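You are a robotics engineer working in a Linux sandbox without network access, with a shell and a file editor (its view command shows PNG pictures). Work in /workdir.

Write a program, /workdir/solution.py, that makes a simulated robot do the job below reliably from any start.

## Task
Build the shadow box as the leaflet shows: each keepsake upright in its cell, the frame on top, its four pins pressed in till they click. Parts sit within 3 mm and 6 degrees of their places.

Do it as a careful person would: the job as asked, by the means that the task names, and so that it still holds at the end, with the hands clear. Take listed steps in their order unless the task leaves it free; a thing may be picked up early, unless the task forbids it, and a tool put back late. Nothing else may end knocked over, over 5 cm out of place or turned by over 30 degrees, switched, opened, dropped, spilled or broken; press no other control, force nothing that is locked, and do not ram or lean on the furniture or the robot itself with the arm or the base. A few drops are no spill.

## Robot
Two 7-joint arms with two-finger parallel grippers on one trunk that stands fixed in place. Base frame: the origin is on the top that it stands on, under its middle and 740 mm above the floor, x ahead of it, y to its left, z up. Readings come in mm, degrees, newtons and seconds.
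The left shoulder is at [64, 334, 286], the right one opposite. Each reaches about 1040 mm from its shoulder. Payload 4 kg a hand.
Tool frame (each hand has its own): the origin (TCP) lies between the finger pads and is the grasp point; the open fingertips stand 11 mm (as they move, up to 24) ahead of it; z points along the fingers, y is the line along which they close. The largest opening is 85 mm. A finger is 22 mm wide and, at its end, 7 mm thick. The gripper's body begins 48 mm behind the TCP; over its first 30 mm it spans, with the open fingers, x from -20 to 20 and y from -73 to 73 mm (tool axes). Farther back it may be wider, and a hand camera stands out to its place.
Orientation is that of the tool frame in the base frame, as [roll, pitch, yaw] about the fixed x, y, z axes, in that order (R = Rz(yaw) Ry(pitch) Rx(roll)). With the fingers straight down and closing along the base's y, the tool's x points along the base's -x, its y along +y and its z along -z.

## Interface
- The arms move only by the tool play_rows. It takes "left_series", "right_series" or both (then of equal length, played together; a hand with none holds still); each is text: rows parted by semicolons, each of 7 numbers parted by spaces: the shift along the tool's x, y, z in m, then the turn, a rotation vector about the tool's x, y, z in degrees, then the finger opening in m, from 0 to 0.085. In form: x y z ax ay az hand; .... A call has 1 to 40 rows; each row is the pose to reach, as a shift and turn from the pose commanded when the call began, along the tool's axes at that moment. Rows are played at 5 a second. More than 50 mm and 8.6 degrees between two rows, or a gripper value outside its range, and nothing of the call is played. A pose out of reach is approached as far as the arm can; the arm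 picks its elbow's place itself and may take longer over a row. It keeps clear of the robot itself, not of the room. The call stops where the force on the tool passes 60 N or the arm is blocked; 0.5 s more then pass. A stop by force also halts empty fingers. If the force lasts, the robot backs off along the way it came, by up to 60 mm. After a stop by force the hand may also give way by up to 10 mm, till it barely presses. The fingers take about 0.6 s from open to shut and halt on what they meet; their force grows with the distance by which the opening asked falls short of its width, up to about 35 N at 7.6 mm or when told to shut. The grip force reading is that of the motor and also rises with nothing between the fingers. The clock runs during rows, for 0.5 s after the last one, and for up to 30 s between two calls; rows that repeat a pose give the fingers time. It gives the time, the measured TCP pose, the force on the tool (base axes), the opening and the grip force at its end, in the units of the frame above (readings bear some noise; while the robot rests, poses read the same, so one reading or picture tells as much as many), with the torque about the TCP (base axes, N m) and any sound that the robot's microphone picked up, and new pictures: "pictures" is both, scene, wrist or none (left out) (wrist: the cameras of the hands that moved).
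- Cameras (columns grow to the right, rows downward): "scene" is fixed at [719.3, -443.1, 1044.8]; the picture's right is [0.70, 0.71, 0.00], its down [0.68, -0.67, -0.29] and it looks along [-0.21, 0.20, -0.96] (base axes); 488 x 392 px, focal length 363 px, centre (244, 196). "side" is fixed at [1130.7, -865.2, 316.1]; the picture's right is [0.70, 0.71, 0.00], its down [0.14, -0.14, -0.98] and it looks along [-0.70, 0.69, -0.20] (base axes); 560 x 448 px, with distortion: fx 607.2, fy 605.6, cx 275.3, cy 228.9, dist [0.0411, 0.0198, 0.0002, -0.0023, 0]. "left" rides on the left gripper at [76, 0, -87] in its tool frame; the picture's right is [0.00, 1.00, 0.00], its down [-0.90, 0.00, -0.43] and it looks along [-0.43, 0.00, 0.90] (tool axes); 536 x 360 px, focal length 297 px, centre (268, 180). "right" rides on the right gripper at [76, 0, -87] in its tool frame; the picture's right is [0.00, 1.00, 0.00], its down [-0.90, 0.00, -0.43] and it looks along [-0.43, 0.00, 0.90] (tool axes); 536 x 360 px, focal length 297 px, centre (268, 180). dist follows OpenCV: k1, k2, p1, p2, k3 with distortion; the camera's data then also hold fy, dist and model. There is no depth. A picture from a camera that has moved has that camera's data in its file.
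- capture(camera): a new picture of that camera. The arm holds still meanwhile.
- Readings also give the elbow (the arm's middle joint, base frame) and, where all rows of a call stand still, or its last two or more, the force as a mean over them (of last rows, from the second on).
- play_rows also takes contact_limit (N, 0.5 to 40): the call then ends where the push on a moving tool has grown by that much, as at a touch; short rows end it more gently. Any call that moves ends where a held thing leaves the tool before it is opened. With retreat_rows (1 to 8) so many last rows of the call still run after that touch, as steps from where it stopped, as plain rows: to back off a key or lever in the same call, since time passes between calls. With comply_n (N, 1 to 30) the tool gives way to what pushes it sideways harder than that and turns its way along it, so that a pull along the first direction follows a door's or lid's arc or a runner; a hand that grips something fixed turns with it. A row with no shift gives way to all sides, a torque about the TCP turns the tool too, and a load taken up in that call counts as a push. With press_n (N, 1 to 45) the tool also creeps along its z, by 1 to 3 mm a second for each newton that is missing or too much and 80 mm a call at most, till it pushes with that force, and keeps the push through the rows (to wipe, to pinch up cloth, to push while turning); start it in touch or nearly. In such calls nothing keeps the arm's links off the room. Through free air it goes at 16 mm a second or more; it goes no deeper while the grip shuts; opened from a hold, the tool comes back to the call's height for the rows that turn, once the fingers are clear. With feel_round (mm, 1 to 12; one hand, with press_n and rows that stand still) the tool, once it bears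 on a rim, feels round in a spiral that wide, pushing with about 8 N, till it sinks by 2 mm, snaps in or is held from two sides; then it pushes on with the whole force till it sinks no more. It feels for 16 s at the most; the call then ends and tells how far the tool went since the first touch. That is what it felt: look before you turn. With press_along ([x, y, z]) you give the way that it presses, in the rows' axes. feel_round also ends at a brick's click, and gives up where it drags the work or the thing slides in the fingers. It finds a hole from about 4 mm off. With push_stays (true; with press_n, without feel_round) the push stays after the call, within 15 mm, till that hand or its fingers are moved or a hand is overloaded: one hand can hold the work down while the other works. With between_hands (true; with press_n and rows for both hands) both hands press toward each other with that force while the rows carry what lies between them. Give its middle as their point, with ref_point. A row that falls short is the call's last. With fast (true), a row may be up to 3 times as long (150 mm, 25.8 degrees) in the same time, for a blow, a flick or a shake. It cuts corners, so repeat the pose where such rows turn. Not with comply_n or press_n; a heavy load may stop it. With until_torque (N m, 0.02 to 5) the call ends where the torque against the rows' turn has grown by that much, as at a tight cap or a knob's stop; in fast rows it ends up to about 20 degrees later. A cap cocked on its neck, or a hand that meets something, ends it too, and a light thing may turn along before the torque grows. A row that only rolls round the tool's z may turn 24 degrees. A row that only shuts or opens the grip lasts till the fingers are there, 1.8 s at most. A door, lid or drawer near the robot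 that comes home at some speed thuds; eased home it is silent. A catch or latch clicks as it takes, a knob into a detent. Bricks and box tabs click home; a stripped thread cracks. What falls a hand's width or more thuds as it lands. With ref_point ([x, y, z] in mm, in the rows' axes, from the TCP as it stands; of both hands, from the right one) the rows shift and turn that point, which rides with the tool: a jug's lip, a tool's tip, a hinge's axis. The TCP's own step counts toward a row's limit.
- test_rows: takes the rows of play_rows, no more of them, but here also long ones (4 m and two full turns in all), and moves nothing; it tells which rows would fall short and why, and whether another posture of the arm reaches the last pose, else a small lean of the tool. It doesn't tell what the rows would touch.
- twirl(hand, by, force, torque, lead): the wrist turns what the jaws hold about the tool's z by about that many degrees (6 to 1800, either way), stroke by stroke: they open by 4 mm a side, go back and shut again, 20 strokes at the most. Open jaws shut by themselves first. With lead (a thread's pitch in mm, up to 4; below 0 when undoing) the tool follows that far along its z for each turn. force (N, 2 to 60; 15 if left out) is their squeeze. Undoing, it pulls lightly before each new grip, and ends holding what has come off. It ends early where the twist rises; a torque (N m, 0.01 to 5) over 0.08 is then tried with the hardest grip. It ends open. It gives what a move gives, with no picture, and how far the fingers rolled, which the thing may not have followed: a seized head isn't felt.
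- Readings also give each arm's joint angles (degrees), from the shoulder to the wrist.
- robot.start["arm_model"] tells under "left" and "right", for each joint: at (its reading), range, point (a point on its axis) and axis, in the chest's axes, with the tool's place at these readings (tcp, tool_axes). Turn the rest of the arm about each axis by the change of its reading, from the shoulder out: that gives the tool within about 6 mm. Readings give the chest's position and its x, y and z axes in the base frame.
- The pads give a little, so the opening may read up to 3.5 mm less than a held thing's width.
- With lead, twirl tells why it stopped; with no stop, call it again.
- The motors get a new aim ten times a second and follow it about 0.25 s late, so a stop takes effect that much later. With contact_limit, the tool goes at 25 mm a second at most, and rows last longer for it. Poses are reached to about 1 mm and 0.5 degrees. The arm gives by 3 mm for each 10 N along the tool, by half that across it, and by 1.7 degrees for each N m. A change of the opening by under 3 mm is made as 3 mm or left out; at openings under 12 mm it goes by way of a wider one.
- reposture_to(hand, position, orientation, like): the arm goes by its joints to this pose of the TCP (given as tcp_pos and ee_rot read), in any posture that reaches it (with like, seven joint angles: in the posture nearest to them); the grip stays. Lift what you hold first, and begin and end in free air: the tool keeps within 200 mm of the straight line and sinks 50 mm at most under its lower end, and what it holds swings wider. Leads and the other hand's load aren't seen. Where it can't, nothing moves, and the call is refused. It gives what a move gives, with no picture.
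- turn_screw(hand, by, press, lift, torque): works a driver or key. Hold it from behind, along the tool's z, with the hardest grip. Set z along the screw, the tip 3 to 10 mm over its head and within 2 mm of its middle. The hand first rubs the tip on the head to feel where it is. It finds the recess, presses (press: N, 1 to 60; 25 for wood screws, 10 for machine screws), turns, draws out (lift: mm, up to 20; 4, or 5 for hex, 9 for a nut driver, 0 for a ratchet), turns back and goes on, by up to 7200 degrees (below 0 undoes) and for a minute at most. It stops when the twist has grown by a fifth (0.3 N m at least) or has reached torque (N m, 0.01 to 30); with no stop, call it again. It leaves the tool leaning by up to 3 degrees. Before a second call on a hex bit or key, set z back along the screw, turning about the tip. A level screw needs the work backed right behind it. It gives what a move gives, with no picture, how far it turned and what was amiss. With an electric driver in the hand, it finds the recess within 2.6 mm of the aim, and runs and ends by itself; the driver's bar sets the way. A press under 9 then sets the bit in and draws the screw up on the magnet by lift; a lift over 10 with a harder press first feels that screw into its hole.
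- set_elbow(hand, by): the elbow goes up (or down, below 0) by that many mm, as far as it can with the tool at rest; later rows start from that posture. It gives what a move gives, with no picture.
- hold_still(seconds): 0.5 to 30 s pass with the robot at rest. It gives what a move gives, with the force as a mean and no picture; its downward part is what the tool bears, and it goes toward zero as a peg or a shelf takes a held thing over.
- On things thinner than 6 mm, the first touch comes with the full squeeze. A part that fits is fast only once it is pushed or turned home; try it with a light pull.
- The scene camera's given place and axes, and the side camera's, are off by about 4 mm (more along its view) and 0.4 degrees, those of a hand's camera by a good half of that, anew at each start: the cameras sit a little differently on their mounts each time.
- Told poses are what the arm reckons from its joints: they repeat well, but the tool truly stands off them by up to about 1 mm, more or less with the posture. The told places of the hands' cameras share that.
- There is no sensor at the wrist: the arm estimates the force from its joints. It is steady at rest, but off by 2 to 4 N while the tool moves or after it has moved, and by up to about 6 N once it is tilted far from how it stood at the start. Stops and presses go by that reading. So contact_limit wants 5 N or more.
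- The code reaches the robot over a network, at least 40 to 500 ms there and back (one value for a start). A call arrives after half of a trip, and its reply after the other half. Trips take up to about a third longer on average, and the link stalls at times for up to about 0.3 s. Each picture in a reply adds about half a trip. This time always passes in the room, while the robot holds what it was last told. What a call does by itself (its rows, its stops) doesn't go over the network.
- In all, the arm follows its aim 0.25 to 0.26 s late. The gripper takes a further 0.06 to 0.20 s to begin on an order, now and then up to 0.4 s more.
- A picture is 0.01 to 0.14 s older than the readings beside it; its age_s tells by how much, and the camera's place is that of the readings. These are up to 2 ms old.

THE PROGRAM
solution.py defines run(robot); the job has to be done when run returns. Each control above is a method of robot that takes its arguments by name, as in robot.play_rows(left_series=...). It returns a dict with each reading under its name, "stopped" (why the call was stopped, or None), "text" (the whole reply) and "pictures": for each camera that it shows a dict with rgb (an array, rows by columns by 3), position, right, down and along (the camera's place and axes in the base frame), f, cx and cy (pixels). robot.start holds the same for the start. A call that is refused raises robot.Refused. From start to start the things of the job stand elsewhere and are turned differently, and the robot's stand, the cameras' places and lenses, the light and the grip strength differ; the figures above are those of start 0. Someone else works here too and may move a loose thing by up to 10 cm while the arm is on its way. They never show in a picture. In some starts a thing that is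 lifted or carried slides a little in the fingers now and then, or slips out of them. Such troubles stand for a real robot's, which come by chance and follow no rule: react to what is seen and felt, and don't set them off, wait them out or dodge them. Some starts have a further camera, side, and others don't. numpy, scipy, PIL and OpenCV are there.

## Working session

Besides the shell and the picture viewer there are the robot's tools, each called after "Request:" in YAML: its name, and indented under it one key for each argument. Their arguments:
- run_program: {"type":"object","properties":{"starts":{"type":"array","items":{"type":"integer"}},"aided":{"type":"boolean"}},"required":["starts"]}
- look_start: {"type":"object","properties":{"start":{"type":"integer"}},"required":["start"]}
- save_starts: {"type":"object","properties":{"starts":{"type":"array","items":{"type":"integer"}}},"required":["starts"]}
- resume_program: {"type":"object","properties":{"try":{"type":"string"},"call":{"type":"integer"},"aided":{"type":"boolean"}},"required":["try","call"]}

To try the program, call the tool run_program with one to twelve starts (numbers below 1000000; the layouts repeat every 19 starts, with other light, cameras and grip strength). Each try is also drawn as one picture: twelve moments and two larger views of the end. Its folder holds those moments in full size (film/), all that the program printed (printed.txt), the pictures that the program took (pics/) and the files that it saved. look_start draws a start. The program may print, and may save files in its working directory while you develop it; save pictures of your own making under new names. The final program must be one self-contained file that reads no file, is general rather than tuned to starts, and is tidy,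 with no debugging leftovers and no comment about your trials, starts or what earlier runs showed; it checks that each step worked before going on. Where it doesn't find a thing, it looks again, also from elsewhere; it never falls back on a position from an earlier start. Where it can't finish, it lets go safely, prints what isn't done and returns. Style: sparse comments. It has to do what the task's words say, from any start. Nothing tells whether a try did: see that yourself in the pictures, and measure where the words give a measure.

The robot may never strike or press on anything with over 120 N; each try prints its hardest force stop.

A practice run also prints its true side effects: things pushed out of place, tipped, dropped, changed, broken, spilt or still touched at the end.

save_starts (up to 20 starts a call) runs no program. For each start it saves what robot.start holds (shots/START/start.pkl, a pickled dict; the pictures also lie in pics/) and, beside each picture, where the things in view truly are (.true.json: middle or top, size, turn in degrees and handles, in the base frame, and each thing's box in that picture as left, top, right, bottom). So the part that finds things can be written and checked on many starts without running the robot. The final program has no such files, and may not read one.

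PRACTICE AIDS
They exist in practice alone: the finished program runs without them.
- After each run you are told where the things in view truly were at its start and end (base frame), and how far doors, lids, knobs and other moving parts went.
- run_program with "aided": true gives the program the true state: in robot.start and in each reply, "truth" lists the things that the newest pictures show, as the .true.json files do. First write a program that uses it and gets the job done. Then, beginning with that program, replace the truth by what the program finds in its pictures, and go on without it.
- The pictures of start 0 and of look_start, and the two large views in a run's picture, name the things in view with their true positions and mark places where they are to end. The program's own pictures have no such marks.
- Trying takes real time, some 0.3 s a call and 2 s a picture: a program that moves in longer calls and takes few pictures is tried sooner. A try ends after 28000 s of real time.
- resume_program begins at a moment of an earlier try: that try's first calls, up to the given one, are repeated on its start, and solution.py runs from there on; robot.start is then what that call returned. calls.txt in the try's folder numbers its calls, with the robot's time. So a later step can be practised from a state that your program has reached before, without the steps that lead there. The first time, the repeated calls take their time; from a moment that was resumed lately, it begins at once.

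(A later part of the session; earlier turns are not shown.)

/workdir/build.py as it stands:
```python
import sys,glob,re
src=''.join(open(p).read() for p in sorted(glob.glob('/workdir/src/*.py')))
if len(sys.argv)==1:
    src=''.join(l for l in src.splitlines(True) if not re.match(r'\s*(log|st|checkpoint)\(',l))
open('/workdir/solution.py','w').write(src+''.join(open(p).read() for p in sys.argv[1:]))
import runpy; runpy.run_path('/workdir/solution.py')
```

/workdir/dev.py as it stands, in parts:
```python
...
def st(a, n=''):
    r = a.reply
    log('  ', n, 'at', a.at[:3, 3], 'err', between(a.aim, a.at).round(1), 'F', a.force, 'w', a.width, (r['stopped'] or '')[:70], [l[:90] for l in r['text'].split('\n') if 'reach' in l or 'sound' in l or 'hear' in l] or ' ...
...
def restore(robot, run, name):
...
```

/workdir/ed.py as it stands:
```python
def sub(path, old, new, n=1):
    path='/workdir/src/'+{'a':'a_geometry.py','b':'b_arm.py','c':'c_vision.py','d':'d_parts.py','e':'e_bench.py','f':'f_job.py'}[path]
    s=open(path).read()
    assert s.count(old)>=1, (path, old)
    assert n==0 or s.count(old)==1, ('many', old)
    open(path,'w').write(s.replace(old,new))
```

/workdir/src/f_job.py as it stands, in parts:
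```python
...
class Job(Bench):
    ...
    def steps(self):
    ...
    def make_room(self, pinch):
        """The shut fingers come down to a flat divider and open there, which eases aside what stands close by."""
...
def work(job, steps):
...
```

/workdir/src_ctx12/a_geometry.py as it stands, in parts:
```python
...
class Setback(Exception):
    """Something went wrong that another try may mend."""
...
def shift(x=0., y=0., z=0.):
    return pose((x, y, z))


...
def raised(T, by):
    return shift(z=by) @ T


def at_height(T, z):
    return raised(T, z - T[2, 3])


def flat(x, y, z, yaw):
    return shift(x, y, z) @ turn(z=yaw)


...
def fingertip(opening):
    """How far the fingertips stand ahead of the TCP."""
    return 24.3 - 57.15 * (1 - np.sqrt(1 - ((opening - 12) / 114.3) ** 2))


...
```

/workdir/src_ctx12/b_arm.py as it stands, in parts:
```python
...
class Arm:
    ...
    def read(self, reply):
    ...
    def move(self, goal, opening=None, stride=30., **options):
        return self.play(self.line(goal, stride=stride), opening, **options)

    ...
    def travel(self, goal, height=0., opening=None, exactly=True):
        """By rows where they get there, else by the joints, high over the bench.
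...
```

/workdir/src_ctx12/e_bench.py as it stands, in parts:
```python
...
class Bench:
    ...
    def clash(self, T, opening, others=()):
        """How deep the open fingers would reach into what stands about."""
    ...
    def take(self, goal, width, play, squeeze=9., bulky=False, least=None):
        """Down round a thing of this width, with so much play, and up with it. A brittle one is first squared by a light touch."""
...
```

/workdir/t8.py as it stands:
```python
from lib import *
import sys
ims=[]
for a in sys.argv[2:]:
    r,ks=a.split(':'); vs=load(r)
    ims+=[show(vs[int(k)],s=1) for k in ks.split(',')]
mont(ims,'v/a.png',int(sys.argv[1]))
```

```bash
cd /workdir; rm -f v/a.png; python3 t8.py 2 088_start107:31,32,33,40
```

```text
(no output)
```

View /workdir/v/a.png

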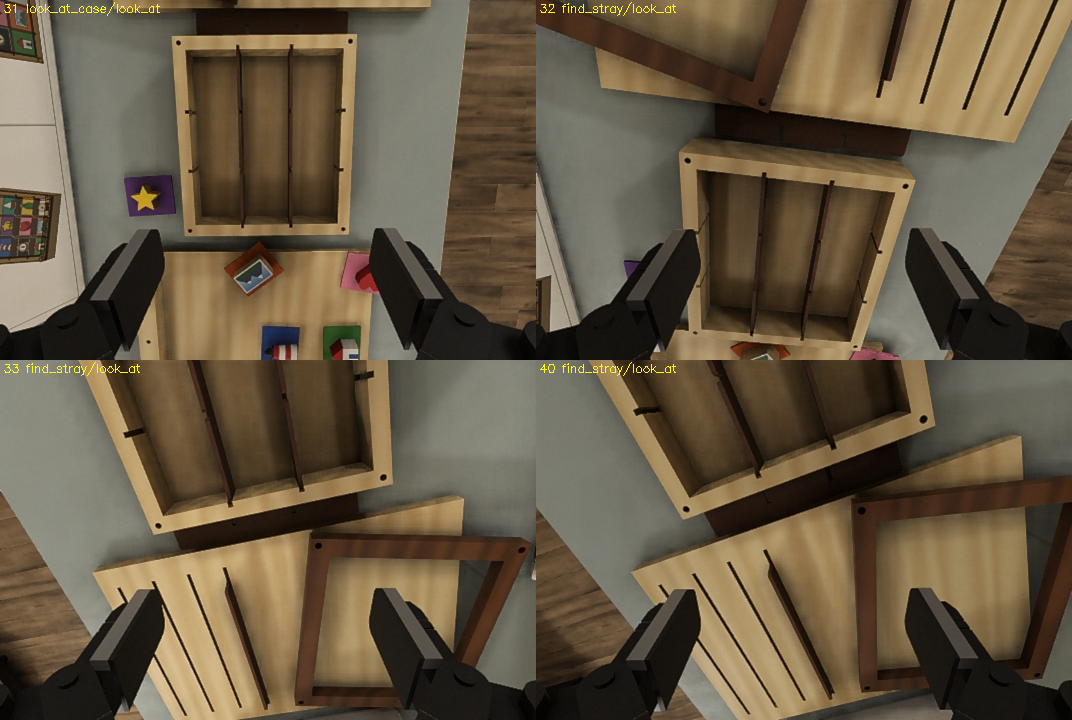

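```bash
cd /workdir; cat > e38.py <<'EOF'
from ed import sub
sub('f', '''    def make_room(self, pinch):
        """The shut fingers come down to a flat divider and open there, which eases aside what stands close by."""
        arm = self.working
        low = min((raised(pinch, 7.5) @ shift(0, y) for y in (0, -3, 3)), key=lambda T: self.clash(T, 8))
        arm.travel(raised(low, 40), self.carry, 0)
        arm.move(low, stride=4, contact_limit=8)
        st(arm, 'shut')
        for opening in (12, 20, 28, 38):
            arm.move(at_height(pinch, arm.aim[2, 3]), opening)
        st(arm, 'spread')
''', '''    def make_room(self, T, pinch):
        """Shut fingers touch the middle of a flat divider and open there, which eases aside what stands close by.

        Tells how much higher it lies than it was seen.
        """
        arm = self.working
        middle = raised(pinch @ shift((inv(pinch) @ T)[0, 3]), 5.3)
        start = min((middle @ shift(0, y) for y in (0, -3, 3)), key=lambda P: self.clash(raised(P, 2), 8))
        arm.travel(raised(start, 40), self.carry, 0)
        arm.move(raised(start, 10), stride=4, contact_limit=8)
        arm.move(at_height(start, fingertip(0)), stride=1.5, contact_limit=6)
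        higher = arm.at[2, 3] - middle[2, 3]
        st(arm, 'touched %.1f' % higher)
        if higher > 6:
            raise Setback("something is in the way of the fingers")
        for opening in (12, 20, 28, 38):
            arm.move(raised(middle, higher + 2), opening)
            st(arm, 'spread')
        arm.move(raised(middle, higher + 40), 34, stride=8)
        return higher
''')
sub('f', '''        self.make_room(goals[0])
        held = inv(self.take(goals[0], 26, 8, squeeze=6, bulky=True)) @ T
''', '''        higher = self.make_room(T, goals[0]) if T[2, 3] < 18 else 0
        right.travel(raised(goals[0], higher + 35), 0 if higher else self.carry, 34)
        held = inv(self.take(raised(goals[0], higher), 26, 8, squeeze=6, bulky=True)) @ raised(T, higher)
''')
EOF
python3 e38.py
cat > exp_drop.py < exp.py
cat > exp.py <<'EOF'

def run(robot):
    job = restore(robot, '088_start107', 16)
    job.robot.n = 120
    for a in (job.left, job.right):
        a.read(robot.start); a.aim = a.at
    job.right.opening = 5
    job.lost = [flat(608.1, -191, 20, 98)]
    work(job, job.steps()[-16:][:3])
EOF
python3 build.py dev.py exp.py; sed -n 115,125p runs/088_start107/calls.txt | cut -c1-200
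```

```text
115 224.7 s play_rows
116 226.3 s play_rows
117 227.7 s play_rows
118 231.1 s play_rows
119 232.7 s play_rows
120 234.5 s play_rows
121 237.7 s play_rows
122 240.9 s play_rows
123 241.1 s capture
124 245.0 s play_rows
125 248.3 s play_rows
```

Request:
resume_program:
  try: "088_start107"
  call: 120

```text
start 107: the program ran to its end; ended at 592 s after 174 calls; force stops 0; side effects: none; picture: runs/089_start107/film.png
truly, at the start (base frame, mm): keepsake case middle [505.0, -192.0, 18.0], turned 0.0 degrees; lighthouse tile middle [248.0, -205.0, 19.0], turned -3.0 degrees; star tile middle [439.0, -56.0, 9.0], turned -87.0 degrees; boat tile middle [163.0, -282.0, 18.0], turned 3.0 degrees; compass tile middle [163.0, -128.0, 17.0], turned -1.0 degrees; heart tile middle [345.0, -307.0, 18.0], turned 80.0 degrees; bottle tile middle [236.0, 45.0, 10.0], turned 83.0 degrees; house tile middle [248.0, -282.0, 18.0], turned 1.0 degrees; photo tile middle [351.0, -174.0, 17.0], turned 128.0 degrees; spool tile middle [163.0, -205.0, 20.0], turned 0.0 degrees; long divider middle [746.0, -339.0, 17.0], turned 0.0 degrees; short divider middle [746.0, -273.0, 17.0], turned 0.0 degrees; long divider middle [746.0, -306.0, 17.0], turned 0.0 degrees; short divider middle [746.0, -240.0, 17.0], turned 0.0 degrees; glazed frame middle [752.0, -101.0, 20.0], turned -14.0 degrees; corner pin middle [123.0, -63.0, 10.0], turned -178.0 degrees
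truly, at the end (base frame, mm): keepsake case middle [485.0, -187.0, 18.0], turned 0.0 degrees; lighthouse tile middle [428.0, -137.0, 17.0], turned 0.0 degrees; star tile middle [439.0, -56.0, 9.0], turned -87.0 degrees; boat tile middle [163.0, -282.0, 18.0], turned 3.0 degrees; compass tile middle [163.0, -128.0, 17.0], turned -1.0 degrees; heart tile middle [345.0, -307.0, 18.0], turned 80.0 degrees; bottle tile middle [236.0, 45.0, 10.0], turned 83.0 degrees; house tile middle [248.0, -282.0, 18.0], turned 1.0 degrees; photo tile middle [351.0, -174.0, 17.0], turned 128.0 degrees; spool tile middle [163.0, -205.0, 20.0], turned 0.0 degrees; long divider middle [486.0, -213.0, 19.0], turned 0.0 degrees; short divider middle [515.0, -187.0, 19.0], turned -90.0 degrees; long divider middle [486.0, -162.0, 19.0], turned 0.0 degrees; short divider middle [456.0, -187.0, 19.0], turned 90.0 degrees; glazed frame middle [766.0, -99.0, 20.0], turned -12.0 degrees; corner pin middle [123.0, -63.0, 10.0], turned -179.0 degrees
a short divider: it was not gripped
The shadow box is built.
```

```bash
cd /workdir; grep -v "^dividers" runs/089_start107/log.txt | cut -c1-200 | head -90
```

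```text
STEP a short divider 234.50
    #0 find_dividers/look_at r call 123
    #1 find_dividers/look_at r call 126
    #2 find_dividers/look_at r call 129
    #3 find_dividers/look_at r call 132
    #4 find_stray/scan r call 136
    #5 look_at_case/look_at r call 138
  case moved [ 0.43  1.6   0.42 -0.01] 1.00 228.00 [0.06 0.05 0.03]
    #6 find_stray/look_at r call 140
    #7 find_stray/look_at r call 143
  stray [ 608.1 -191.    20.    98.     0. ] -> [ 621.4 -198.3    7.4   88.6    6. ] False 0.39
  test_rows right hand would fall short: row 7, 8, 9, 10, 11, 12, 13, 14, 15 (row 7: joint 7 at its end (1 is at the shoulder); short by 3.0 mm and 84.0 degrees; another posture of the arm reaches the
  test_rows right hand would fall short: row 9, 10, 11, 12, 13 (row 9: joint 7 at its end (1 is at the shoulder); short by 6.0 mm and 93.0 degrees; another posture of the arm reaches the last pose)
  test_rows right hand would fall short: row 6, 7, 8, 9, 10, 11, 12, 13, 14, 15 (row 6: joint 7 at its end (1 is at the shoulder); short by 4.0 mm and 114.0 degrees; another posture of the arm reaches
  test_rows right hand would fall short: row 10, 11, 12, 13, 14, 15 (row 10: joint 7 at its end (1 is at the shoulder); short by 9.0 mm and 109.0 degrees; another posture of the arm reaches the last p
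  test_rows right hand would fall short: row 6, 7, 8, 9, 10, 11, 12, 13, 14, 15 (row 6: joint 7 at its end (1 is at the shoulder); short by 3.0 mm and 107.0 degrees; another posture of the arm reaches
  test_rows right hand would fall short: row 10, 11, 12, 13, 14 (row 10: joint 7 at its end (1 is at the shoulder); short by 6.0 mm and 95.0 degrees; another posture of the arm reaches the last pose)
  plan right 30.85 3.98 26
   touched -3.2 at [ 621.1 -200.3   28. ] err [ 0.1  0.3 -0.  -0.  -0.1  0. ] F [-2.6  1.   1. ] w 0.00 stopped in row 12 (right hand): the force on the tool changed by as mu 
   spread at [ 621.3 -199.9   29.7] err [-0.3  0.1  0.3 -0.  -0.1  0. ] F [-2.3 -0.2 -0.3] w 12.00  
   spread at [ 621.1 -199.9   29.9] err [-0.3  0.3  0.1 -0.  -0.1  0. ] F [-3.  -0.6  0.3] w 19.60  
   spread at [ 621.2 -199.9   29.9] err [-0.3  0.2  0.1 -0.  -0.1  0. ] F [-1.6 -0.7 -0.1] w 27.60  
   spread at [ 621.2 -199.9   29.8] err [-0.3  0.2  0.2 -0.  -0.1  0. ] F [-1.4 -0.9  0.2] w 38.40  
   gripped at [ 623.4 -120.9   30.4] err [-0.2 -0.   0.6 -0.1 -0.1  0. ] F [-2.  -2.8  1. ] w 19.60  
SETBACK a short divider it was not gripped 
   recover at [ 623.4 -120.9   30.4] err [-0.2 -0.   0.6 -0.1 -0.1  0. ] F [-2.  -2.8  1. ] w 19.60  
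STEP a short divider 324.70
    #8 find_dividers/look_at r call 169
    #9 find_dividers/look_at r call 172
    #10 find_dividers/look_at r call 175
    #11 find_dividers/look_at r call 178
    #12 find_stray/scan r call 182
    #13 look_at_case/look_at r call 184
  case moved [-4.83  1.09 -0.11 -0.67] 0.47 107.83 [0.13 0.06 0.06]
    #14 regain_case/look_at r call 186
  case moved [-14.38   1.37   0.17  -0.68] 1.00 228.00 [0.05 0.05 0.03]
    #15 look_at_case/look_at r call 188
    #16 find_stray/look_at r call 191
    #17 find_stray/look_at r call 194
  stray [ 634.4 -198.5    5.9  -85.5   90.1] -> [ 620.6 -196.1    3.8   90.8    0.2] False 0.72
  plan right 0.25 2.75 26
   touched -0.7 at [ 621.1 -195.8   27. ] err [-0.4 -0.5  0.  -0.1 -0.   0. ] F [-2.4 -1.2  1.5] w 0.00 stopped in row 10 (right hand): the force on the tool changed by as mu 
   spread at [ 620.6 -195.9   28.9] err [-0.3 -0.   0.1 -0.1 -0.   0. ] F [-1.4 -1.3  0.9] w 12.00  
   spread at [ 620.7 -195.9   28.9] err [-0.3 -0.1  0.1 -0.1 -0.   0.1] F [-1.4 -1.3  0.9] w 20.00  
   spread at [ 620.7 -195.9   28.9] err [-0.3 -0.1  0.1 -0.1 -0.   0. ] F [-1.3 -1.3  1. ] w 28.00  
   spread at [ 620.3 -195.9   28.9] err [-0.3  0.3  0.1 -0.1 -0.   0. ] F [-2.6 -1.5  1.3] w 37.60  
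   gripped at [ 620.2 -140.8   23.8] err [-0.4 -0.4 -2.  -0.  -0.   0. ] F [-3.7 -1.1  4.3] w 26.00  
   passed at [535.4 -62.3 237.9] err [ 0.6  0.  -0.6 -0.   0.2  0.4] F [-1.  -0.6 -2.2] w 2.80  
    #18 square_up/hover l call 221
  case moved [-0.08 -1.09 -0.1  -0.42] 0.90 74.00 [0.07 0.2  0.06]
   on wall 2.6 at [ 582.  -184.7   76.3] err [ 0.6  0.2  0.2 -0.  -0.2  0.1] F [-0.5 -0.2 -0.3] w 2.80 stopped in row 10 (left hand): the force on the tool changed by as muc 
   rocked 2.6 at [ 583.  -185.    76.2] err [ 2.2 -0.8 -3.4  0.3  0.6  0.2] F [-2.2 -1.3  2.2] w 2.80  
   eased 2.4 at [ 583.1 -184.9   76. ] err [ 0.1 -0.1 -0.5 -0.1  0.2 -0.1] F [-1.3 -0.3  0.2] w 2.80  
    #19 fit_divider/hover l call 227
  in hand [ 1.21  0.44 -0.02  0.04  0.01 -0.14] 0.85 30.76 2.80
  case moved [ 0.33 -0.4  -0.75  0.04] 0.96 128.84 [0.07 0.04 0.03]
   entered at [ 519.5 -182.2   71.5] err [-0.3 -0.1  0.7  0.  -0.1  0.1] F [-0.2 -0.7 -3.2] w 2.80  
   down -0.3 at [ 519.1 -182.5   45.7] err [ 0.7 -0.4 -1.2 -0.  -0.   0.1] F [-0.9 -0.7  1.8] w 2.80  
    cp 2 call 233
STEP a short divider 471.20
    #20 find_dividers/look_at r call 239
    #21 take_standing r call 242
  seen [ 0.41  0.2   0.   -0.   -0.    0.  ] 0.98 74.49
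   gripped at [ 759.1 -237.7   41.3] err [-0.3  0.   0.3 -0.2 -0.1 -0. ] F [-0.1 -2.2  0.8] w 2.80  
    #22 square_up/hover r call 249
  case moved [0.49 2.12 0.56 0.34] 0.90 74.00 [0.07 0.2  0.05]
   on wall -0.4 at [ 396.4 -191.7   73.3] err [0.4 0.1 0.1 0.  0.  0.1] F [-2.  -2.3  1.2] w 2.80 stopped in row 10 (right hand): the force on the tool changed by as mu 
   rocked -1.7 at [ 396.9 -191.8   72. ] err [ 1.3  0.6 -2.4 -0.   0.1 -0.2] F [-4.2 -1.5  8.6] w 2.80  
   eased -1.7 at [ 397.3 -191.7   72. ] err [ 0.3  0.4 -0.6 -0.  -0.   0.1] F [-3.7 -2.5  2.6] w 2.80  
  elbow right [-20.6  39.  -35.2 114.5   2.9  29.2  79.8]
    #23 fit_divider/hover r call 256
  in hand [-1.08 -0.77 -0.03  0.    0.01  0.33] 0.83 26.65 2.80
  case moved [-0.17 -0.57 -0.18  0.04] 1.00 110.00 [0.07 0.04 0.03]
   entered at [ 457.7 -192.3   68.6] err [-0.1 -0.5 -0.   0.1  0.   0.1] F [-3.7 -2.1 -1.3] w 2.80  
   down 0.2 at [ 459.  -192.    42.2] err [ 0.7  0.1 -1.3 -0.   0.1  0.1] F [-4.  -2.7  4.3] w 2.80  
    cp 1 call 262
STEP the lighthouse 532.80
  located None 0.00
    #24 look_at_case/look_at r call 264
  case moved [-1.26  0.08 -0.   -0.06] 1.00 182.00 [0.06 0.04 0.03]
  located [ 247.1 -206.     9.3  177.7    0.4] 0.00
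    #25 locate/scan r call 268
board [ 248.8 -174.8    7.9    0.2    0. ] 0.91 138.14
  located [ 247.8 -205.5    8.5   -3.     0.6] 0.81
  plan left 0.80 0.00 19
    #26 see_tile l call 274
  seen [ 264.7 -126.2    9.7   -5.     0.4] 0.74
  plan left 0.50 0.00 19
    #27 see_tile l call 277
  seen [ 264.5 -125.6    9.8   -5.1    0.2] 0.92
```

```bash
cd /workdir; python3 build.py dev.py; cp -r src src_ctx14a
```

```text
(no output)
```

Request:
run_program:
  starts: [103,104,106,107,108,109,110,111,112,113,114,115]

```text
start 103: the program ran to its end; ended at 1617 s after 902 calls; force stops 0; side effects: none; picture: runs/090_start103/film.png
truly, at the start (base frame, mm): keepsake case middle [502.0, -207.0, 18.0], turned 0.0 degrees; lighthouse tile middle [248.0, -205.0, 19.0], turned -3.0 degrees; star tile middle [333.0, -128.0, 17.0], turned 0.0 degrees; boat tile middle [156.0, -320.0, 17.0], turned -69.0 degrees; compass tile middle [127.0, -122.0, 17.0], turned -111.0 degrees; heart tile middle [340.0, -316.0, 18.0], turned -57.0 degrees; bottle tile middle [248.0, -128.0, 18.0], turned -2.0 degrees; house tile middle [248.0, -282.0, 18.0], turned 1.0 degrees; photo tile middle [333.0, -205.0, 17.0], turned -3.0 degrees; spool tile middle [137.0, -237.0, 20.0], turned 154.0 degrees; long divider middle [737.0, -330.0, 17.0], turned 1.0 degrees; short divider middle [736.0, -264.0, 17.0], turned 1.0 degrees; long divider middle [737.0, -297.0, 17.0], turned 1.0 degrees; short divider middle [735.0, -231.0, 17.0], turned 1.0 degrees; glazed frame middle [733.0, -121.0, 20.0], turned 1.0 degrees; corner pin middle [195.0, -157.0, 15.0], turned -56.0 degrees
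truly, at the end (base frame, mm): keepsake case middle [515.0, -191.0, 18.0], turned 2.0 degrees; lighthouse tile middle [454.0, -143.0, 17.0], turned 2.0 degrees; star tile middle [514.0, -141.0, 15.0], turned 2.0 degrees; boat tile middle [572.0, -140.0, 16.0], turned 2.0 degrees; compass tile middle [456.0, -193.0, 15.0], turned 2.0 degrees; heart tile middle [515.0, -191.0, 16.0], turned 1.0 degrees; bottle tile middle [574.0, -190.0, 16.0], turned 1.0 degrees; house tile middle [457.0, -243.0, 16.0], turned 1.0 degrees; photo tile middle [516.0, -242.0, 15.0], turned 3.0 degrees; spool tile middle [575.0, -240.0, 18.0], turned -178.0 degrees; long divider middle [516.0, -217.0, 19.0], turned 2.0 degrees; short divider middle [544.0, -191.0, 19.0], turned 92.0 degrees; long divider middle [514.0, -166.0, 19.0], turned 2.0 degrees; short divider middle [485.0, -192.0, 19.0], turned 92.0 degrees; glazed frame middle [515.0, -191.0, 41.0], turned 2.0 degrees; corner pin middle [605.0, -108.0, 44.0], turned -87.0 degrees
a pin: it is no longer where it was
a pin: it is no longer where it was
a pin: it was not gripped
a pin: it is no longer where it was
a pin: it is no longer where it was
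a pin: it is no longer where it was
a pin: it is no longer where it was
a pin: it is no longer where it was
Not done: a pin

start 104: the program ran to its end; ended at 1146 s after 629 calls; force stops 0; side effects: none; picture: runs/090_start104/film.png
truly, at the start (base frame, mm): keepsake case middle [495.0, -182.0, 18.0], turned 0.0 degrees; lighthouse tile middle [248.0, -205.0, 19.0], turned -3.0 degrees; star tile middle [333.0, -128.0, 17.0], turned 0.0 degrees; boat tile middle [163.0, -282.0, 18.0], turned 3.0 degrees; compass tile middle [109.0, -102.0, 14.0], turned 163.0 degrees; heart tile middle [333.0, -282.0, 18.0], turned 2.0 degrees; bottle tile middle [248.0, -128.0, 18.0], turned -2.0 degrees; house tile middle [238.0, -310.0, 18.0], turned -111.0 degrees; photo tile middle [333.0, -205.0, 17.0], turned -3.0 degrees; spool tile middle [137.0, -215.0, 20.0], turned 173.0 degrees; long divider middle [755.0, -319.0, 17.0], turned 2.0 degrees; short divider middle [753.0, -254.0, 17.0], turned 2.0 degrees; long divider middle [754.0, -286.0, 17.0], turned 2.0 degrees; short divider middle [752.0, -221.0, 17.0], turned 2.0 degrees; glazed frame middle [748.0, -110.0, 20.0], turned 2.0 degrees; corner pin middle [186.0, -108.0, 15.0], turned 176.0 degrees
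truly, at the end (base frame, mm): keepsake case middle [514.0, -172.0, 18.0], turned 3.0 degrees; lighthouse tile middle [452.0, -124.0, 17.0], turned 2.0 degrees; star tile middle [510.0, -121.0, 15.0], turned 2.0 degrees; boat tile middle [569.0, -119.0, 16.0], turned 2.0 degrees; compass tile middle [454.0, -174.0, 15.0], turned 3.0 degrees; heart tile middle [512.0, -171.0, 16.0], turned 3.0 degrees; bottle tile middle [571.0, -170.0, 16.0], turned 2.0 degrees; house tile middle [456.0, -225.0, 16.0], turned 3.0 degrees; photo tile middle [514.0, -223.0, 15.0], turned 3.0 degrees; spool tile middle [575.0, -221.0, 18.0], turned -177.0 degrees; long divider middle [515.0, -197.0, 19.0], turned 2.0 degrees; short divider middle [543.0, -171.0, 19.0], turned 93.0 degrees; long divider middle [512.0, -146.0, 19.0], turned 2.0 degrees; short divider middle [484.0, -173.0, 19.0], turned 93.0 degrees; glazed frame middle [514.0, -171.0, 41.0], turned 3.0 degrees; corner pin middle [603.0, -87.0, 44.0], turned -35.0 degrees
the compass: it is no longer where it was
The shadow box is built.

start 106: the program ran to its end; ended at 1294 s after 674 calls; force stops 0; side effects: none; picture: runs/090_start106/film.png
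truly, at the start (base frame, mm): keepsake case middle [505.0, -208.0, 18.0], turned 100.0 degrees; lighthouse tile middle [248.0, -205.0, 19.0], turned -3.0 degrees; star tile middle [333.0, -128.0, 17.0], turned 0.0 degrees; boat tile middle [163.0, -282.0, 18.0], turned 3.0 degrees; compass tile middle [112.0, -105.0, 15.0], turned 57.0 degrees; heart tile middle [333.0, -282.0, 18.0], turned 2.0 degrees; bottle tile middle [248.0, -128.0, 18.0], turned -2.0 degrees; house tile middle [248.0, -282.0, 18.0], turned 1.0 degrees; photo tile middle [333.0, -205.0, 17.0], turned -3.0 degrees; spool tile middle [163.0, -205.0, 20.0], turned 0.0 degrees; long divider middle [739.0, -339.0, 17.0], turned -2.0 degrees; short divider middle [742.0, -273.0, 17.0], turned -2.0 degrees; long divider middle [741.0, -306.0, 17.0], turned -2.0 degrees; short divider middle [744.0, -240.0, 17.0], turned -2.0 degrees; glazed frame middle [748.0, -129.0, 20.0], turned -2.0 degrees; corner pin middle [119.0, -52.0, 9.0], turned 153.0 degrees
truly, at the end (base frame, mm): keepsake case middle [509.0, -202.0, 18.0], turned 100.0 degrees; lighthouse tile middle [469.0, -271.0, 17.0], turned 101.0 degrees; star tile middle [458.0, -212.0, 15.0], turned 101.0 degrees; boat tile middle [448.0, -155.0, 16.0], turned 100.0 degrees; compass tile middle [520.0, -260.0, 15.0], turned 101.0 degrees; heart tile middle [508.0, -203.0, 16.0], turned 102.0 degrees; bottle tile middle [497.0, -146.0, 16.0], turned 100.0 degrees; house tile middle [568.0, -251.0, 16.0], turned 100.0 degrees; photo tile middle [558.0, -193.0, 15.0], turned 100.0 degrees; spool tile middle [549.0, -136.0, 18.0], turned 100.0 degrees; long divider middle [534.0, -198.0, 19.0], turned -80.0 degrees; short divider middle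 [503.0, -174.0, 19.0], turned 10.0 degrees; long divider middle [484.0, -207.0, 19.0], turned -80.0 degrees; short divider middle [514.0, -232.0, 19.0], turned -170.0 degrees; glazed frame middle [508.0, -203.0, 41.0], turned -79.0 degrees; corner pin middle [605.0, -279.0, 44.0], turned -113.0 degrees
The shadow box is built.

start 107: the program ran to its end; ended at 1304 s after 633 calls; force stops 0; side effects: none; picture: runs/090_start107/film.png
truly, at the start (base frame, mm): keepsake case middle [505.0, -192.0, 18.0], turned 0.0 degrees; lighthouse tile middle [248.0, -205.0, 19.0], turned -3.0 degrees; star tile middle [439.0, -56.0, 9.0], turned -87.0 degrees; boat tile middle [163.0, -282.0, 18.0], turned 3.0 degrees; compass tile middle [163.0, -128.0, 17.0], turned -1.0 degrees; heart tile middle [345.0, -307.0, 18.0], turned 80.0 degrees; bottle tile middle [236.0, 45.0, 10.0], turned 83.0 degrees; house tile middle [248.0, -282.0, 18.0], turned 1.0 degrees; photo tile middle [351.0, -174.0, 17.0], turned 128.0 degrees; spool tile middle [163.0, -205.0, 20.0], turned 0.0 degrees; long divider middle [746.0, -339.0, 17.0], turned 0.0 degrees; short divider middle [746.0, -273.0, 17.0], turned 0.0 degrees; long divider middle [746.0, -306.0, 17.0], turned 0.0 degrees; short divider middle [746.0, -240.0, 17.0], turned 0.0 degrees; glazed frame middle [752.0, -101.0, 20.0], turned -14.0 degrees; corner pin middle [123.0, -63.0, 10.0], turned -178.0 degrees
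truly, at the end (base frame, mm): keepsake case middle [515.0, -175.0, 18.0], turned -1.0 degrees; lighthouse tile middle [457.0, -123.0, 17.0], turned -1.0 degrees; star tile middle [515.0, -124.0, 15.0], turned -1.0 degrees; boat tile middle [576.0, -126.0, 16.0], turned -1.0 degrees; compass tile middle [456.0, -174.0, 15.0], turned -2.0 degrees; heart tile middle [514.0, -174.0, 16.0], turned -1.0 degrees; bottle tile middle [575.0, -175.0, 16.0], turned -1.0 degrees; house tile middle [455.0, -224.0, 16.0], turned -1.0 degrees; photo tile middle [514.0, -225.0, 15.0], turned -1.0 degrees; spool tile middle [574.0, -227.0, 18.0], turned -2.0 degrees; long divider middle [516.0, -149.0, 19.0], turned -1.0 degrees; short divider middle [545.0, -175.0, 19.0], turned -91.0 degrees; long divider middle [515.0, -200.0, 19.0], turned -1.0 degrees; short divider middle [485.0, -174.0, 19.0], turned -91.0 degrees; glazed frame middle [515.0, -175.0, 41.0], turned -1.0 degrees; corner pin middle [607.0, -258.0, 44.0], turned 157.0 degrees
The shadow box is built.

start 108: the program ran to its end; ended at 1259 s after 654 calls; force stops 0; side effects: none; picture: runs/090_start108/film.png
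truly, at the start (base frame, mm): keepsake case middle [497.0, -186.0, 18.0], turned -4.0 degrees; lighthouse tile middle [248.0, -205.0, 19.0], turned -3.0 degrees; star tile middle [333.0, -128.0, 17.0], turned 0.0 degrees; boat tile middle [155.0, -295.0, 18.0], turned 30.0 degrees; compass tile middle [105.0, -78.0, 14.0], turned 24.0 degrees; heart tile middle [333.0, -282.0, 18.0], turned 2.0 degrees; bottle tile middle [209.0, 47.0, 10.0], turned -91.0 degrees; house tile middle [248.0, -282.0, 18.0], turned 1.0 degrees; photo tile middle [333.0, -205.0, 17.0], turned -3.0 degrees; spool tile middle [163.0, -205.0, 20.0], turned 0.0 degrees; long divider middle [752.0, -331.0, 17.0], turned 3.0 degrees; short divider middle [749.0, -265.0, 17.0], turned 3.0 degrees; long divider middle [750.0, -298.0, 17.0], turned 3.0 degrees; short divider middle [747.0, -232.0, 17.0], turned 3.0 degrees; glazed frame middle [741.0, -121.0, 20.0], turned 3.0 degrees; corner pin middle [168.0, -84.0, 15.0], turned -102.0 degrees
truly, at the end (base frame, mm): keepsake case middle [503.0, -173.0, 18.0], turned -4.0 degrees; lighthouse tile middle [448.0, -119.0, 17.0], turned -4.0 degrees; star tile middle [507.0, -122.0, 15.0], turned -3.0 degrees; boat tile middle [565.0, -127.0, 16.0], turned -4.0 degrees; compass tile middle [444.0, -169.0, 15.0], turned -5.0 degrees; heart tile middle [502.0, -173.0, 16.0], turned -5.0 degrees; bottle tile middle [561.0, -177.0, 16.0], turned -5.0 degrees; house tile middle [441.0, -219.0, 16.0], turned -4.0 degrees; photo tile middle [498.0, -223.0, 15.0], turned -4.0 degrees; spool tile middle [557.0, -227.0, 18.0], turned -4.0 degrees; long divider middle [501.0, -198.0, 19.0], turned -4.0 degrees; short divider middle [532.0, -175.0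, 19.0], turned 86.0 degrees; long divider middle [505.0, -148.0, 19.0], turned -4.0 degrees; short divider middle [473.0, -171.0, 19.0], turned 86.0 degrees; glazed frame middle [503.0, -173.0, 41.0], turned -4.0 degrees; corner pin middle [601.0, -99.0, 44.0], turned -67.0 degrees
The shadow box is built.

start 109: the program ran to its end; ended at 1184 s after 699 calls; force stops 0; side effects: none; picture: runs/090_start109/film.png
truly, at the start (base frame, mm): keepsake case middle [518.0, -219.0, 18.0], turned 90.0 degrees; lighthouse tile middle [248.0, -205.0, 19.0], turned -3.0 degrees; star tile middle [333.0, -128.0, 17.0], turned 0.0 degrees; boat tile middle [163.0, -282.0, 18.0], turned 3.0 degrees; compass tile middle [227.0, -131.0, 17.0], turned -49.0 degrees; heart tile middle [333.0, -282.0, 18.0], turned 2.0 degrees; bottle tile middle [170.0, 28.0, 10.0], turned 102.0 degrees; house tile middle [248.0, -282.0, 18.0], turned 1.0 degrees; photo tile middle [333.0, -205.0, 17.0], turned -3.0 degrees; spool tile middle [118.0, -198.0, 19.0], turned -154.0 degrees; long divider middle [748.0, -326.0, 17.0], turned 0.0 degrees; short divider middle [748.0, -260.0, 17.0], turned 0.0 degrees; long divider middle [748.0, -293.0, 17.0], turned 0.0 degrees; short divider middle [748.0, -227.0, 17.0], turned 0.0 degrees; glazed frame middle [745.0, -91.0, 20.0], turned 7.0 degrees; corner pin middle [173.0, -52.0, 27.0], turned -90.0 degrees
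truly, at the end (base frame, mm): keepsake case middle [512.0, -201.0, 18.0], turned 91.0 degrees; lighthouse tile middle [462.0, -259.0, 17.0], turned 91.0 degrees; star tile middle [460.0, -201.0, 15.0], turned 91.0 degrees; boat tile middle [460.0, -142.0, 16.0], turned 91.0 degrees; compass tile middle [512.0, -259.0, 15.0], turned 91.0 degrees; heart tile middle [511.0, -200.0, 16.0], turned 91.0 degrees; bottle tile middle [511.0, -141.0, 16.0], turned 91.0 degrees; house tile middle [563.0, -258.0, 16.0], turned 91.0 degrees; photo tile middle [562.0, -200.0, 15.0], turned 91.0 degrees; spool tile middle [561.0, -142.0, 18.0], turned 91.0 degrees; long divider middle [537.0, -200.0, 19.0], turned -89.0 degrees; short divider middle [511.0, -171.0, 19.0], turned 1.0 degrees; long divider middle [486.0, -201.0, 19.0], turned -89.0 degrees; short divider middle [512.0, -230.0, 19.0], turned 1.0 degrees; glazed frame middle [512.0, -201.0, 41.0], turned 91.0 degrees; corner pin middle [430.0, -109.0, 44.0], turned 100.0 degrees
the frame: it is no longer where it was
The shadow box is built.

start 110: the program ran to its end; ended at 1196 s after 664 calls; force stops 0; side effects: none; picture: runs/090_start110/film.png
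truly, at the start (base frame, mm): keepsake case middle [505.0, -192.0, 18.0], turned 0.0 degrees; lighthouse tile middle [248.0, -205.0, 19.0], turned -3.0 degrees; star tile middle [441.0, -56.0, 9.0], turned -45.0 degrees; boat tile middle [163.0, -282.0, 18.0], turned 3.0 degrees; compass tile middle [163.0, -128.0, 17.0], turned -1.0 degrees; heart tile middle [355.0, -320.0, 17.0], turned -25.0 degrees; bottle tile middle [226.0, 29.0, 10.0], turned 173.0 degrees; house tile middle [248.0, -282.0, 18.0], turned 1.0 degrees; photo tile middle [328.0, -169.0, 17.0], turned -53.0 degrees; spool tile middle [163.0, -205.0, 20.0], turned 0.0 degrees; long divider middle [735.0, -314.0, 17.0], turned -4.0 degrees; short divider middle [740.0, -248.0, 17.0], turned -4.0 degrees; long divider middle [737.0, -281.0, 17.0], turned -4.0 degrees; short divider middle [742.0, -215.0, 17.0], turned -4.0 degrees; glazed frame middle [749.0, -105.0, 20.0], turned -4.0 degrees; corner pin middle [221.0, -74.0, 14.0], turned -121.0 degrees
truly, at the end (base frame, mm): keepsake case middle [525.0, -193.0, 18.0], turned 2.0 degrees; lighthouse tile middle [465.0, -145.0, 17.0], turned 2.0 degrees; star tile middle [523.0, -143.0, 15.0], turned 4.0 degrees; boat tile middle [581.0, -141.0, 16.0], turned 2.0 degrees; compass tile middle [466.0, -196.0, 15.0], turned 3.0 degrees; heart tile middle [524.0, -193.0, 16.0], turned 2.0 degrees; bottle tile middle [583.0, -191.0, 16.0], turned 2.0 degrees; house tile middle [469.0, -246.0, 16.0], turned 2.0 degrees; photo tile middle [527.0, -244.0, 15.0], turned 4.0 degrees; spool tile middle [586.0, -242.0, 18.0], turned -178.0 degrees; long divider middle [526.0, -219.0, 19.0], turned 2.0 degrees; short divider middle [555.0, -192.0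, 19.0], turned -88.0 degrees; long divider middle [524.0, -168.0, 19.0], turned 2.0 degrees; short divider middle [496.0, -195.0, 19.0], turned -88.0 degrees; glazed frame middle [525.0, -193.0, 41.0], turned 2.0 degrees; corner pin middle [615.0, -109.0, 44.0], turned -59.0 degrees
The shadow box is built.

start 111: the program ran to its end; ended at 828 s after 436 calls; force stops 0; side effects: none; picture: runs/090_start111/film.png
truly, at the start (base frame, mm): keepsake case middle [563.0, -182.0, 18.0], turned -2.0 degrees; lighthouse tile middle [298.0, -205.0, 19.0], turned -3.0 degrees; star tile middle [402.0, -76.0, 19.0], turned 19.0 degrees; boat tile middle [192.0, -304.0, 18.0], turned -64.0 degrees; compass tile middle [266.0, -115.0, 17.0], turned -31.0 degrees; heart tile middle [383.0, -282.0, 18.0], turned 2.0 degrees; bottle tile middle [310.0, 5.0, 10.0], turned -103.0 degrees; house tile middle [310.0, -307.0, 18.0], turned 93.0 degrees; photo tile middle [407.0, -205.0, 17.0], turned -176.0 degrees; spool tile middle [213.0, -205.0, 20.0], turned 0.0 degrees; long divider middle [792.0, -318.0, 17.0], turned 0.0 degrees; short divider middle [792.0, -252.0, 17.0], turned 0.0 degrees; long divider middle [792.0, -285.0, 17.0], turned 0.0 degrees; short divider middle [792.0, -219.0, 17.0], turned 0.0 degrees; glazed frame middle [793.0, -108.0, 20.0], turned 0.0 degrees; corner pin middle [168.0, -72.0, 9.0], turned 176.0 degrees
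truly, at the end (base frame, mm): keepsake case middle [562.0, -184.0, 18.0], turned -1.0 degrees; lighthouse tile middle [505.0, -131.0, 17.0], turned -1.0 degrees; star tile middle [357.0, -212.0, 17.0], turned -2.0 degrees; boat tile middle [202.0, -303.0, 18.0], turned -64.0 degrees; compass tile middle [279.0, -115.0, 17.0], turned -31.0 degrees; heart tile middle [396.0, -281.0, 18.0], turned 2.0 degrees; bottle tile middle [310.0, 8.0, 10.0], turned -99.0 degrees; house tile middle [322.0, -307.0, 18.0], turned 93.0 degrees; photo tile middle [421.0, -204.0, 17.0], turned -176.0 degrees; spool tile middle [225.0, -204.0, 20.0], turned -1.0 degrees; long divider middle [562.0, -210.0, 19.0], turned -1.0 degrees; short divider middle [592.0, -185.0, 19.0], turned 89.0 degrees; long divider middle [563.0, -159.0, 19.0], turned -1.0 degrees; short divider middle [533.0, -184.0, 19.0], turned 89.0 degrees; glazed frame middle [793.0, -108.0, 20.0], turned 0.0 degrees; corner pin middle [154.0, -79.0, 6.0], turned -130.0 degrees
the star: it was not gripped
the star: it was not gripped
the star: it was not gripped
the star: it is no longer where it was
the star: it was not gripped
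the star: it was not gripped
the star: it was not gripped
the star: it is no longer where it was
Not done: the star, the boat, the compass, the heart, the bottle, the house, the photo, the spool, the frame, a pin, a pin, a pin, a pin

start 112: the program ran to its end; ended at 1224 s after 696 calls; force stops 0; side effects: none; picture: runs/090_start112/film.png
truly, at the start (base frame, mm): keepsake case middle [505.0, -192.0, 18.0], turned 0.0 degrees; lighthouse tile middle [253.0, -196.0, 19.0], turned -2.0 degrees; star tile middle [337.0, -118.0, 17.0], turned 1.0 degrees; boat tile middle [179.0, -303.0, 18.0], turned -32.0 degrees; compass tile middle [167.0, -120.0, 17.0], turned 0.0 degrees; heart tile middle [363.0, -261.0, 18.0], turned 90.0 degrees; bottle tile middle [252.0, -119.0, 18.0], turned -1.0 degrees; house tile middle [254.0, -273.0, 18.0], turned 2.0 degrees; photo tile middle [338.0, -195.0, 17.0], turned -2.0 degrees; spool tile middle [108.0, -211.0, 17.0], turned 157.0 degrees; long divider middle [746.0, -339.0, 17.0], turned 0.0 degrees; short divider middle [746.0, -273.0, 17.0], turned 0.0 degrees; long divider middle [746.0, -306.0, 17.0], turned 0.0 degrees; short divider middle [746.0, -240.0, 17.0], turned 0.0 degrees; glazed frame middle [742.0, -107.0, 20.0], turned -22.0 degrees; corner pin middle [197.0, -68.0, 14.0], turned -136.0 degrees
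truly, at the end (base frame, mm): keepsake case middle [514.0, -214.0, 18.0], turned -1.0 degrees; lighthouse tile middle [456.0, -163.0, 17.0], turned -1.0 degrees; star tile middle [514.0, -163.0, 15.0], turned -1.0 degrees; boat tile middle [574.0, -164.0, 16.0], turned 0.0 degrees; compass tile middle [455.0, -213.0, 15.0], turned 0.0 degrees; heart tile middle [514.0, -213.0, 16.0], turned -1.0 degrees; bottle tile middle [572.0, -215.0, 16.0], turned -1.0 degrees; house tile middle [454.0, -263.0, 16.0], turned -1.0 degrees; photo tile middle [513.0, -265.0, 15.0], turned -1.0 degrees; spool tile middle [571.0, -265.0, 18.0], turned -1.0 degrees; long divider middle [513.0, -239.0, 19.0], turned -1.0 degrees; short divider middle [543.0, -214.0, 19.0], turned 89.0 degrees; long divider middle [514.0, -189.0, 19.0], turned -1.0 degrees; short divider middle [484.0, -214.0, 19.0], turned 89.0 degrees; glazed frame middle [514.0, -215.0, 41.0], turned -1.0 degrees; corner pin middle [608.0, -134.0, 44.0], turned -43.0 degrees
a short divider: it slipped out of the fingers
the photo: it does not go into its cell
the spool: it slipped out of the fingers
The shadow box is built.

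start 113: the program ran to its end; ended at 1413 s after 722 calls; force stops 0; side effects: none; picture: runs/090_start113/film.png
truly, at the start (base frame, mm): keepsake case middle [502.0, -246.0, 18.0], turned 102.0 degrees; lighthouse tile middle [259.0, -202.0, 19.0], turned -108.0 degrees; star tile middle [475.0, -59.0, 9.0], turned 137.0 degrees; boat tile middle [178.0, -317.0, 18.0], turned 176.0 degrees; compass tile middle [156.0, -105.0, 17.0], turned -71.0 degrees; heart tile middle [333.0, -282.0, 18.0], turned 2.0 degrees; bottle tile middle [296.0, -98.0, 18.0], turned 8.0 degrees; house tile middle [248.0, -282.0, 18.0], turned 1.0 degrees; photo tile middle [337.0, -168.0, 17.0], turned -87.0 degrees; spool tile middle [173.0, -215.0, 20.0], turned 112.0 degrees; long divider middle [748.0, -346.0, 17.0], turned 2.0 degrees; short divider middle [745.0, -280.0, 17.0], turned 2.0 degrees; long divider middle [747.0, -313.0, 17.0], turned 2.0 degrees; short divider middle [744.0, -247.0, 17.0], turned 2.0 degrees; glazed frame middle [740.0, -136.0, 20.0], turned 2.0 degrees; corner pin middle [211.0, -79.0, 15.0], turned -180.0 degrees
truly, at the end (base frame, mm): keepsake case middle [501.0, -237.0, 18.0], turned 105.0 degrees; lighthouse tile middle [466.0, -306.0, 17.0], turned 104.0 degrees; star tile middle [452.0, -250.0, 15.0], turned 105.0 degrees; boat tile middle [437.0, -193.0, 16.0], turned 105.0 degrees; compass tile middle [516.0, -293.0, 15.0], turned 104.0 degrees; heart tile middle [500.0, -237.0, 16.0], turned 105.0 degrees; bottle tile middle [486.0, -181.0, 16.0], turned 104.0 degrees; house tile middle [564.0, -281.0, 16.0], turned 105.0 degrees; photo tile middle [549.0, -225.0, 15.0], turned 104.0 degrees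; spool tile middle [535.0, -168.0, 18.0], turned -76.0 degrees; long divider middle [476.0, -243.0, 19.0], turned -75.0 degrees; short divider middle [493.0, -209.0, 19.0], turned -165.0 degrees; long divider middle [525.0, -230.0, 19.0], turned -75.0 degrees; short divider middle [508.0, -265.0, 19.0], turned 14.0 degrees; glazed frame middle [501.0, -237.0, 41.0], turned -75.0 degrees; corner pin middle [399.0, -167.0, 45.0], turned -9.0 degrees
a pin: something is in the way of the fingers
The shadow box is built.

start 114: the program ran to its end; ended at 1193 s after 662 calls; force stops 0; side effects: none; picture: runs/090_start114/film.png
truly, at the start (base frame, mm): keepsake case middle [508.0, -192.0, 18.0], turned 0.0 degrees; lighthouse tile middle [239.0, -167.0, 19.0], turned -72.0 degrees; star tile middle [349.0, -108.0, 17.0], turned -5.0 degrees; boat tile middle [150.0, -320.0, 17.0], turned 105.0 degrees; compass tile middle [163.0, -128.0, 17.0], turned -1.0 degrees; heart tile middle [333.0, -282.0, 18.0], turned 2.0 degrees; bottle tile middle [196.0, 47.0, 10.0], turned -98.0 degrees; house tile middle [242.0, -296.0, 18.0], turned -141.0 degrees; photo tile middle [333.0, -205.0, 17.0], turned -3.0 degrees; spool tile middle [130.0, -228.0, 20.0], turned -99.0 degrees; long divider middle [746.0, -340.0, 17.0], turned 0.0 degrees; short divider middle [746.0, -274.0, 17.0], turned 0.0 degrees; long divider middle [746.0, -307.0, 17.0], turned 0.0 degrees; short divider middle [746.0, -241.0, 17.0], turned 0.0 degrees; glazed frame middle [737.0, -95.0, 20.0], turned -7.0 degrees; corner pin middle [142.0, -74.0, 15.0], turned 168.0 degrees
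truly, at the end (base frame, mm): keepsake case middle [517.0, -194.0, 18.0], turned 1.0 degrees; lighthouse tile middle [457.0, -145.0, 17.0], turned 1.0 degrees; star tile middle [515.0, -142.0, 15.0], turned 2.0 degrees; boat tile middle [574.0, -142.0, 16.0], turned 2.0 degrees; compass tile middle [459.0, -195.0, 15.0], turned 2.0 degrees; heart tile middle [516.0, -193.0, 16.0], turned 1.0 degrees; bottle tile middle [575.0, -191.0, 16.0], turned 1.0 degrees; house tile middle [460.0, -245.0, 16.0], turned 1.0 degrees; photo tile middle [518.0, -245.0, 15.0], turned 4.0 degrees; spool tile middle [576.0, -243.0, 18.0], turned -178.0 degrees; long divider middle [516.0, -168.0, 19.0], turned 2.0 degrees; short divider middle [546.0, -193.0, 19.0], turned -89.0 degrees; long divider middle [518.0, -219.0, 19.0], turned 1.0 degrees; short divider middle [487.0, -194.0, 19.0], turned -89.0 degrees; glazed frame middle [517.0, -194.0, 41.0], turned 2.0 degrees; corner pin middle [422.0, -115.0, 44.0], turned 1.0 degrees
The shadow box is built.

start 115: the program ran to its end; ended at 1167 s after 650 calls; force stops 0; side effects: none; picture: runs/090_start115/film.png
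truly, at the start (base frame, mm): keepsake case middle [560.0, -181.0, 18.0], turned 91.0 degrees; lighthouse tile middle [298.0, -205.0, 19.0], turned -3.0 degrees; star tile middle [399.0, -105.0, 17.0], turned -150.0 degrees; boat tile middle [161.0, -321.0, 15.0], turned -164.0 degrees; compass tile middle [231.0, -104.0, 17.0], turned -93.0 degrees; heart tile middle [383.0, -282.0, 18.0], turned 2.0 degrees; bottle tile middle [298.0, -128.0, 18.0], turned -2.0 degrees; house tile middle [298.0, -282.0, 18.0], turned 1.0 degrees; photo tile middle [409.0, -200.0, 17.0], turned 167.0 degrees; spool tile middle [153.0, -220.0, 16.0], turned -91.0 degrees; long divider middle [778.0, -347.0, 17.0], turned -3.0 degrees; short divider middle [781.0, -281.0, 17.0], turned -3.0 degrees; long divider middle [779.0, -314.0, 17.0], turned -3.0 degrees; short divider middle [782.0, -248.0, 17.0], turned -3.0 degrees; glazed frame middle [782.0, -101.0, 20.0], turned -100.0 degrees; corner pin middle [172.0, -79.0, 15.0], turned -133.0 degrees
truly, at the end (base frame, mm): keepsake case middle [556.0, -164.0, 18.0], turned 91.0 degrees; lighthouse tile middle [507.0, -224.0, 17.0], turned 91.0 degrees; star tile middle [505.0, -166.0, 15.0], turned 92.0 degrees; boat tile middle [504.0, -107.0, 16.0], turned 91.0 degrees; compass tile middle [558.0, -222.0, 15.0], turned 91.0 degrees; heart tile middle [555.0, -165.0, 16.0], turned 91.0 degrees; bottle tile middle [555.0, -106.0, 16.0], turned 90.0 degrees; house tile middle [608.0, -221.0, 16.0], turned 91.0 degrees; photo tile middle [606.0, -163.0, 15.0], turned 91.0 degrees; spool tile middle [605.0, -105.0, 18.0], turned 91.0 degrees; long divider middle [581.0, -164.0, 19.0], turned -89.0 degrees; short divider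 middle [555.0, -135.0, 19.0], turned 1.0 degrees; long divider middle [530.0, -165.0, 19.0], turned -89.0 degrees; short divider middle [557.0, -193.0, 19.0], turned 1.0 degrees; glazed frame middle [555.0, -164.0, 41.0], turned -88.0 degrees; corner pin middle [472.0, -73.0, 44.0], turned -82.0 degrees
The shadow box is built.
```

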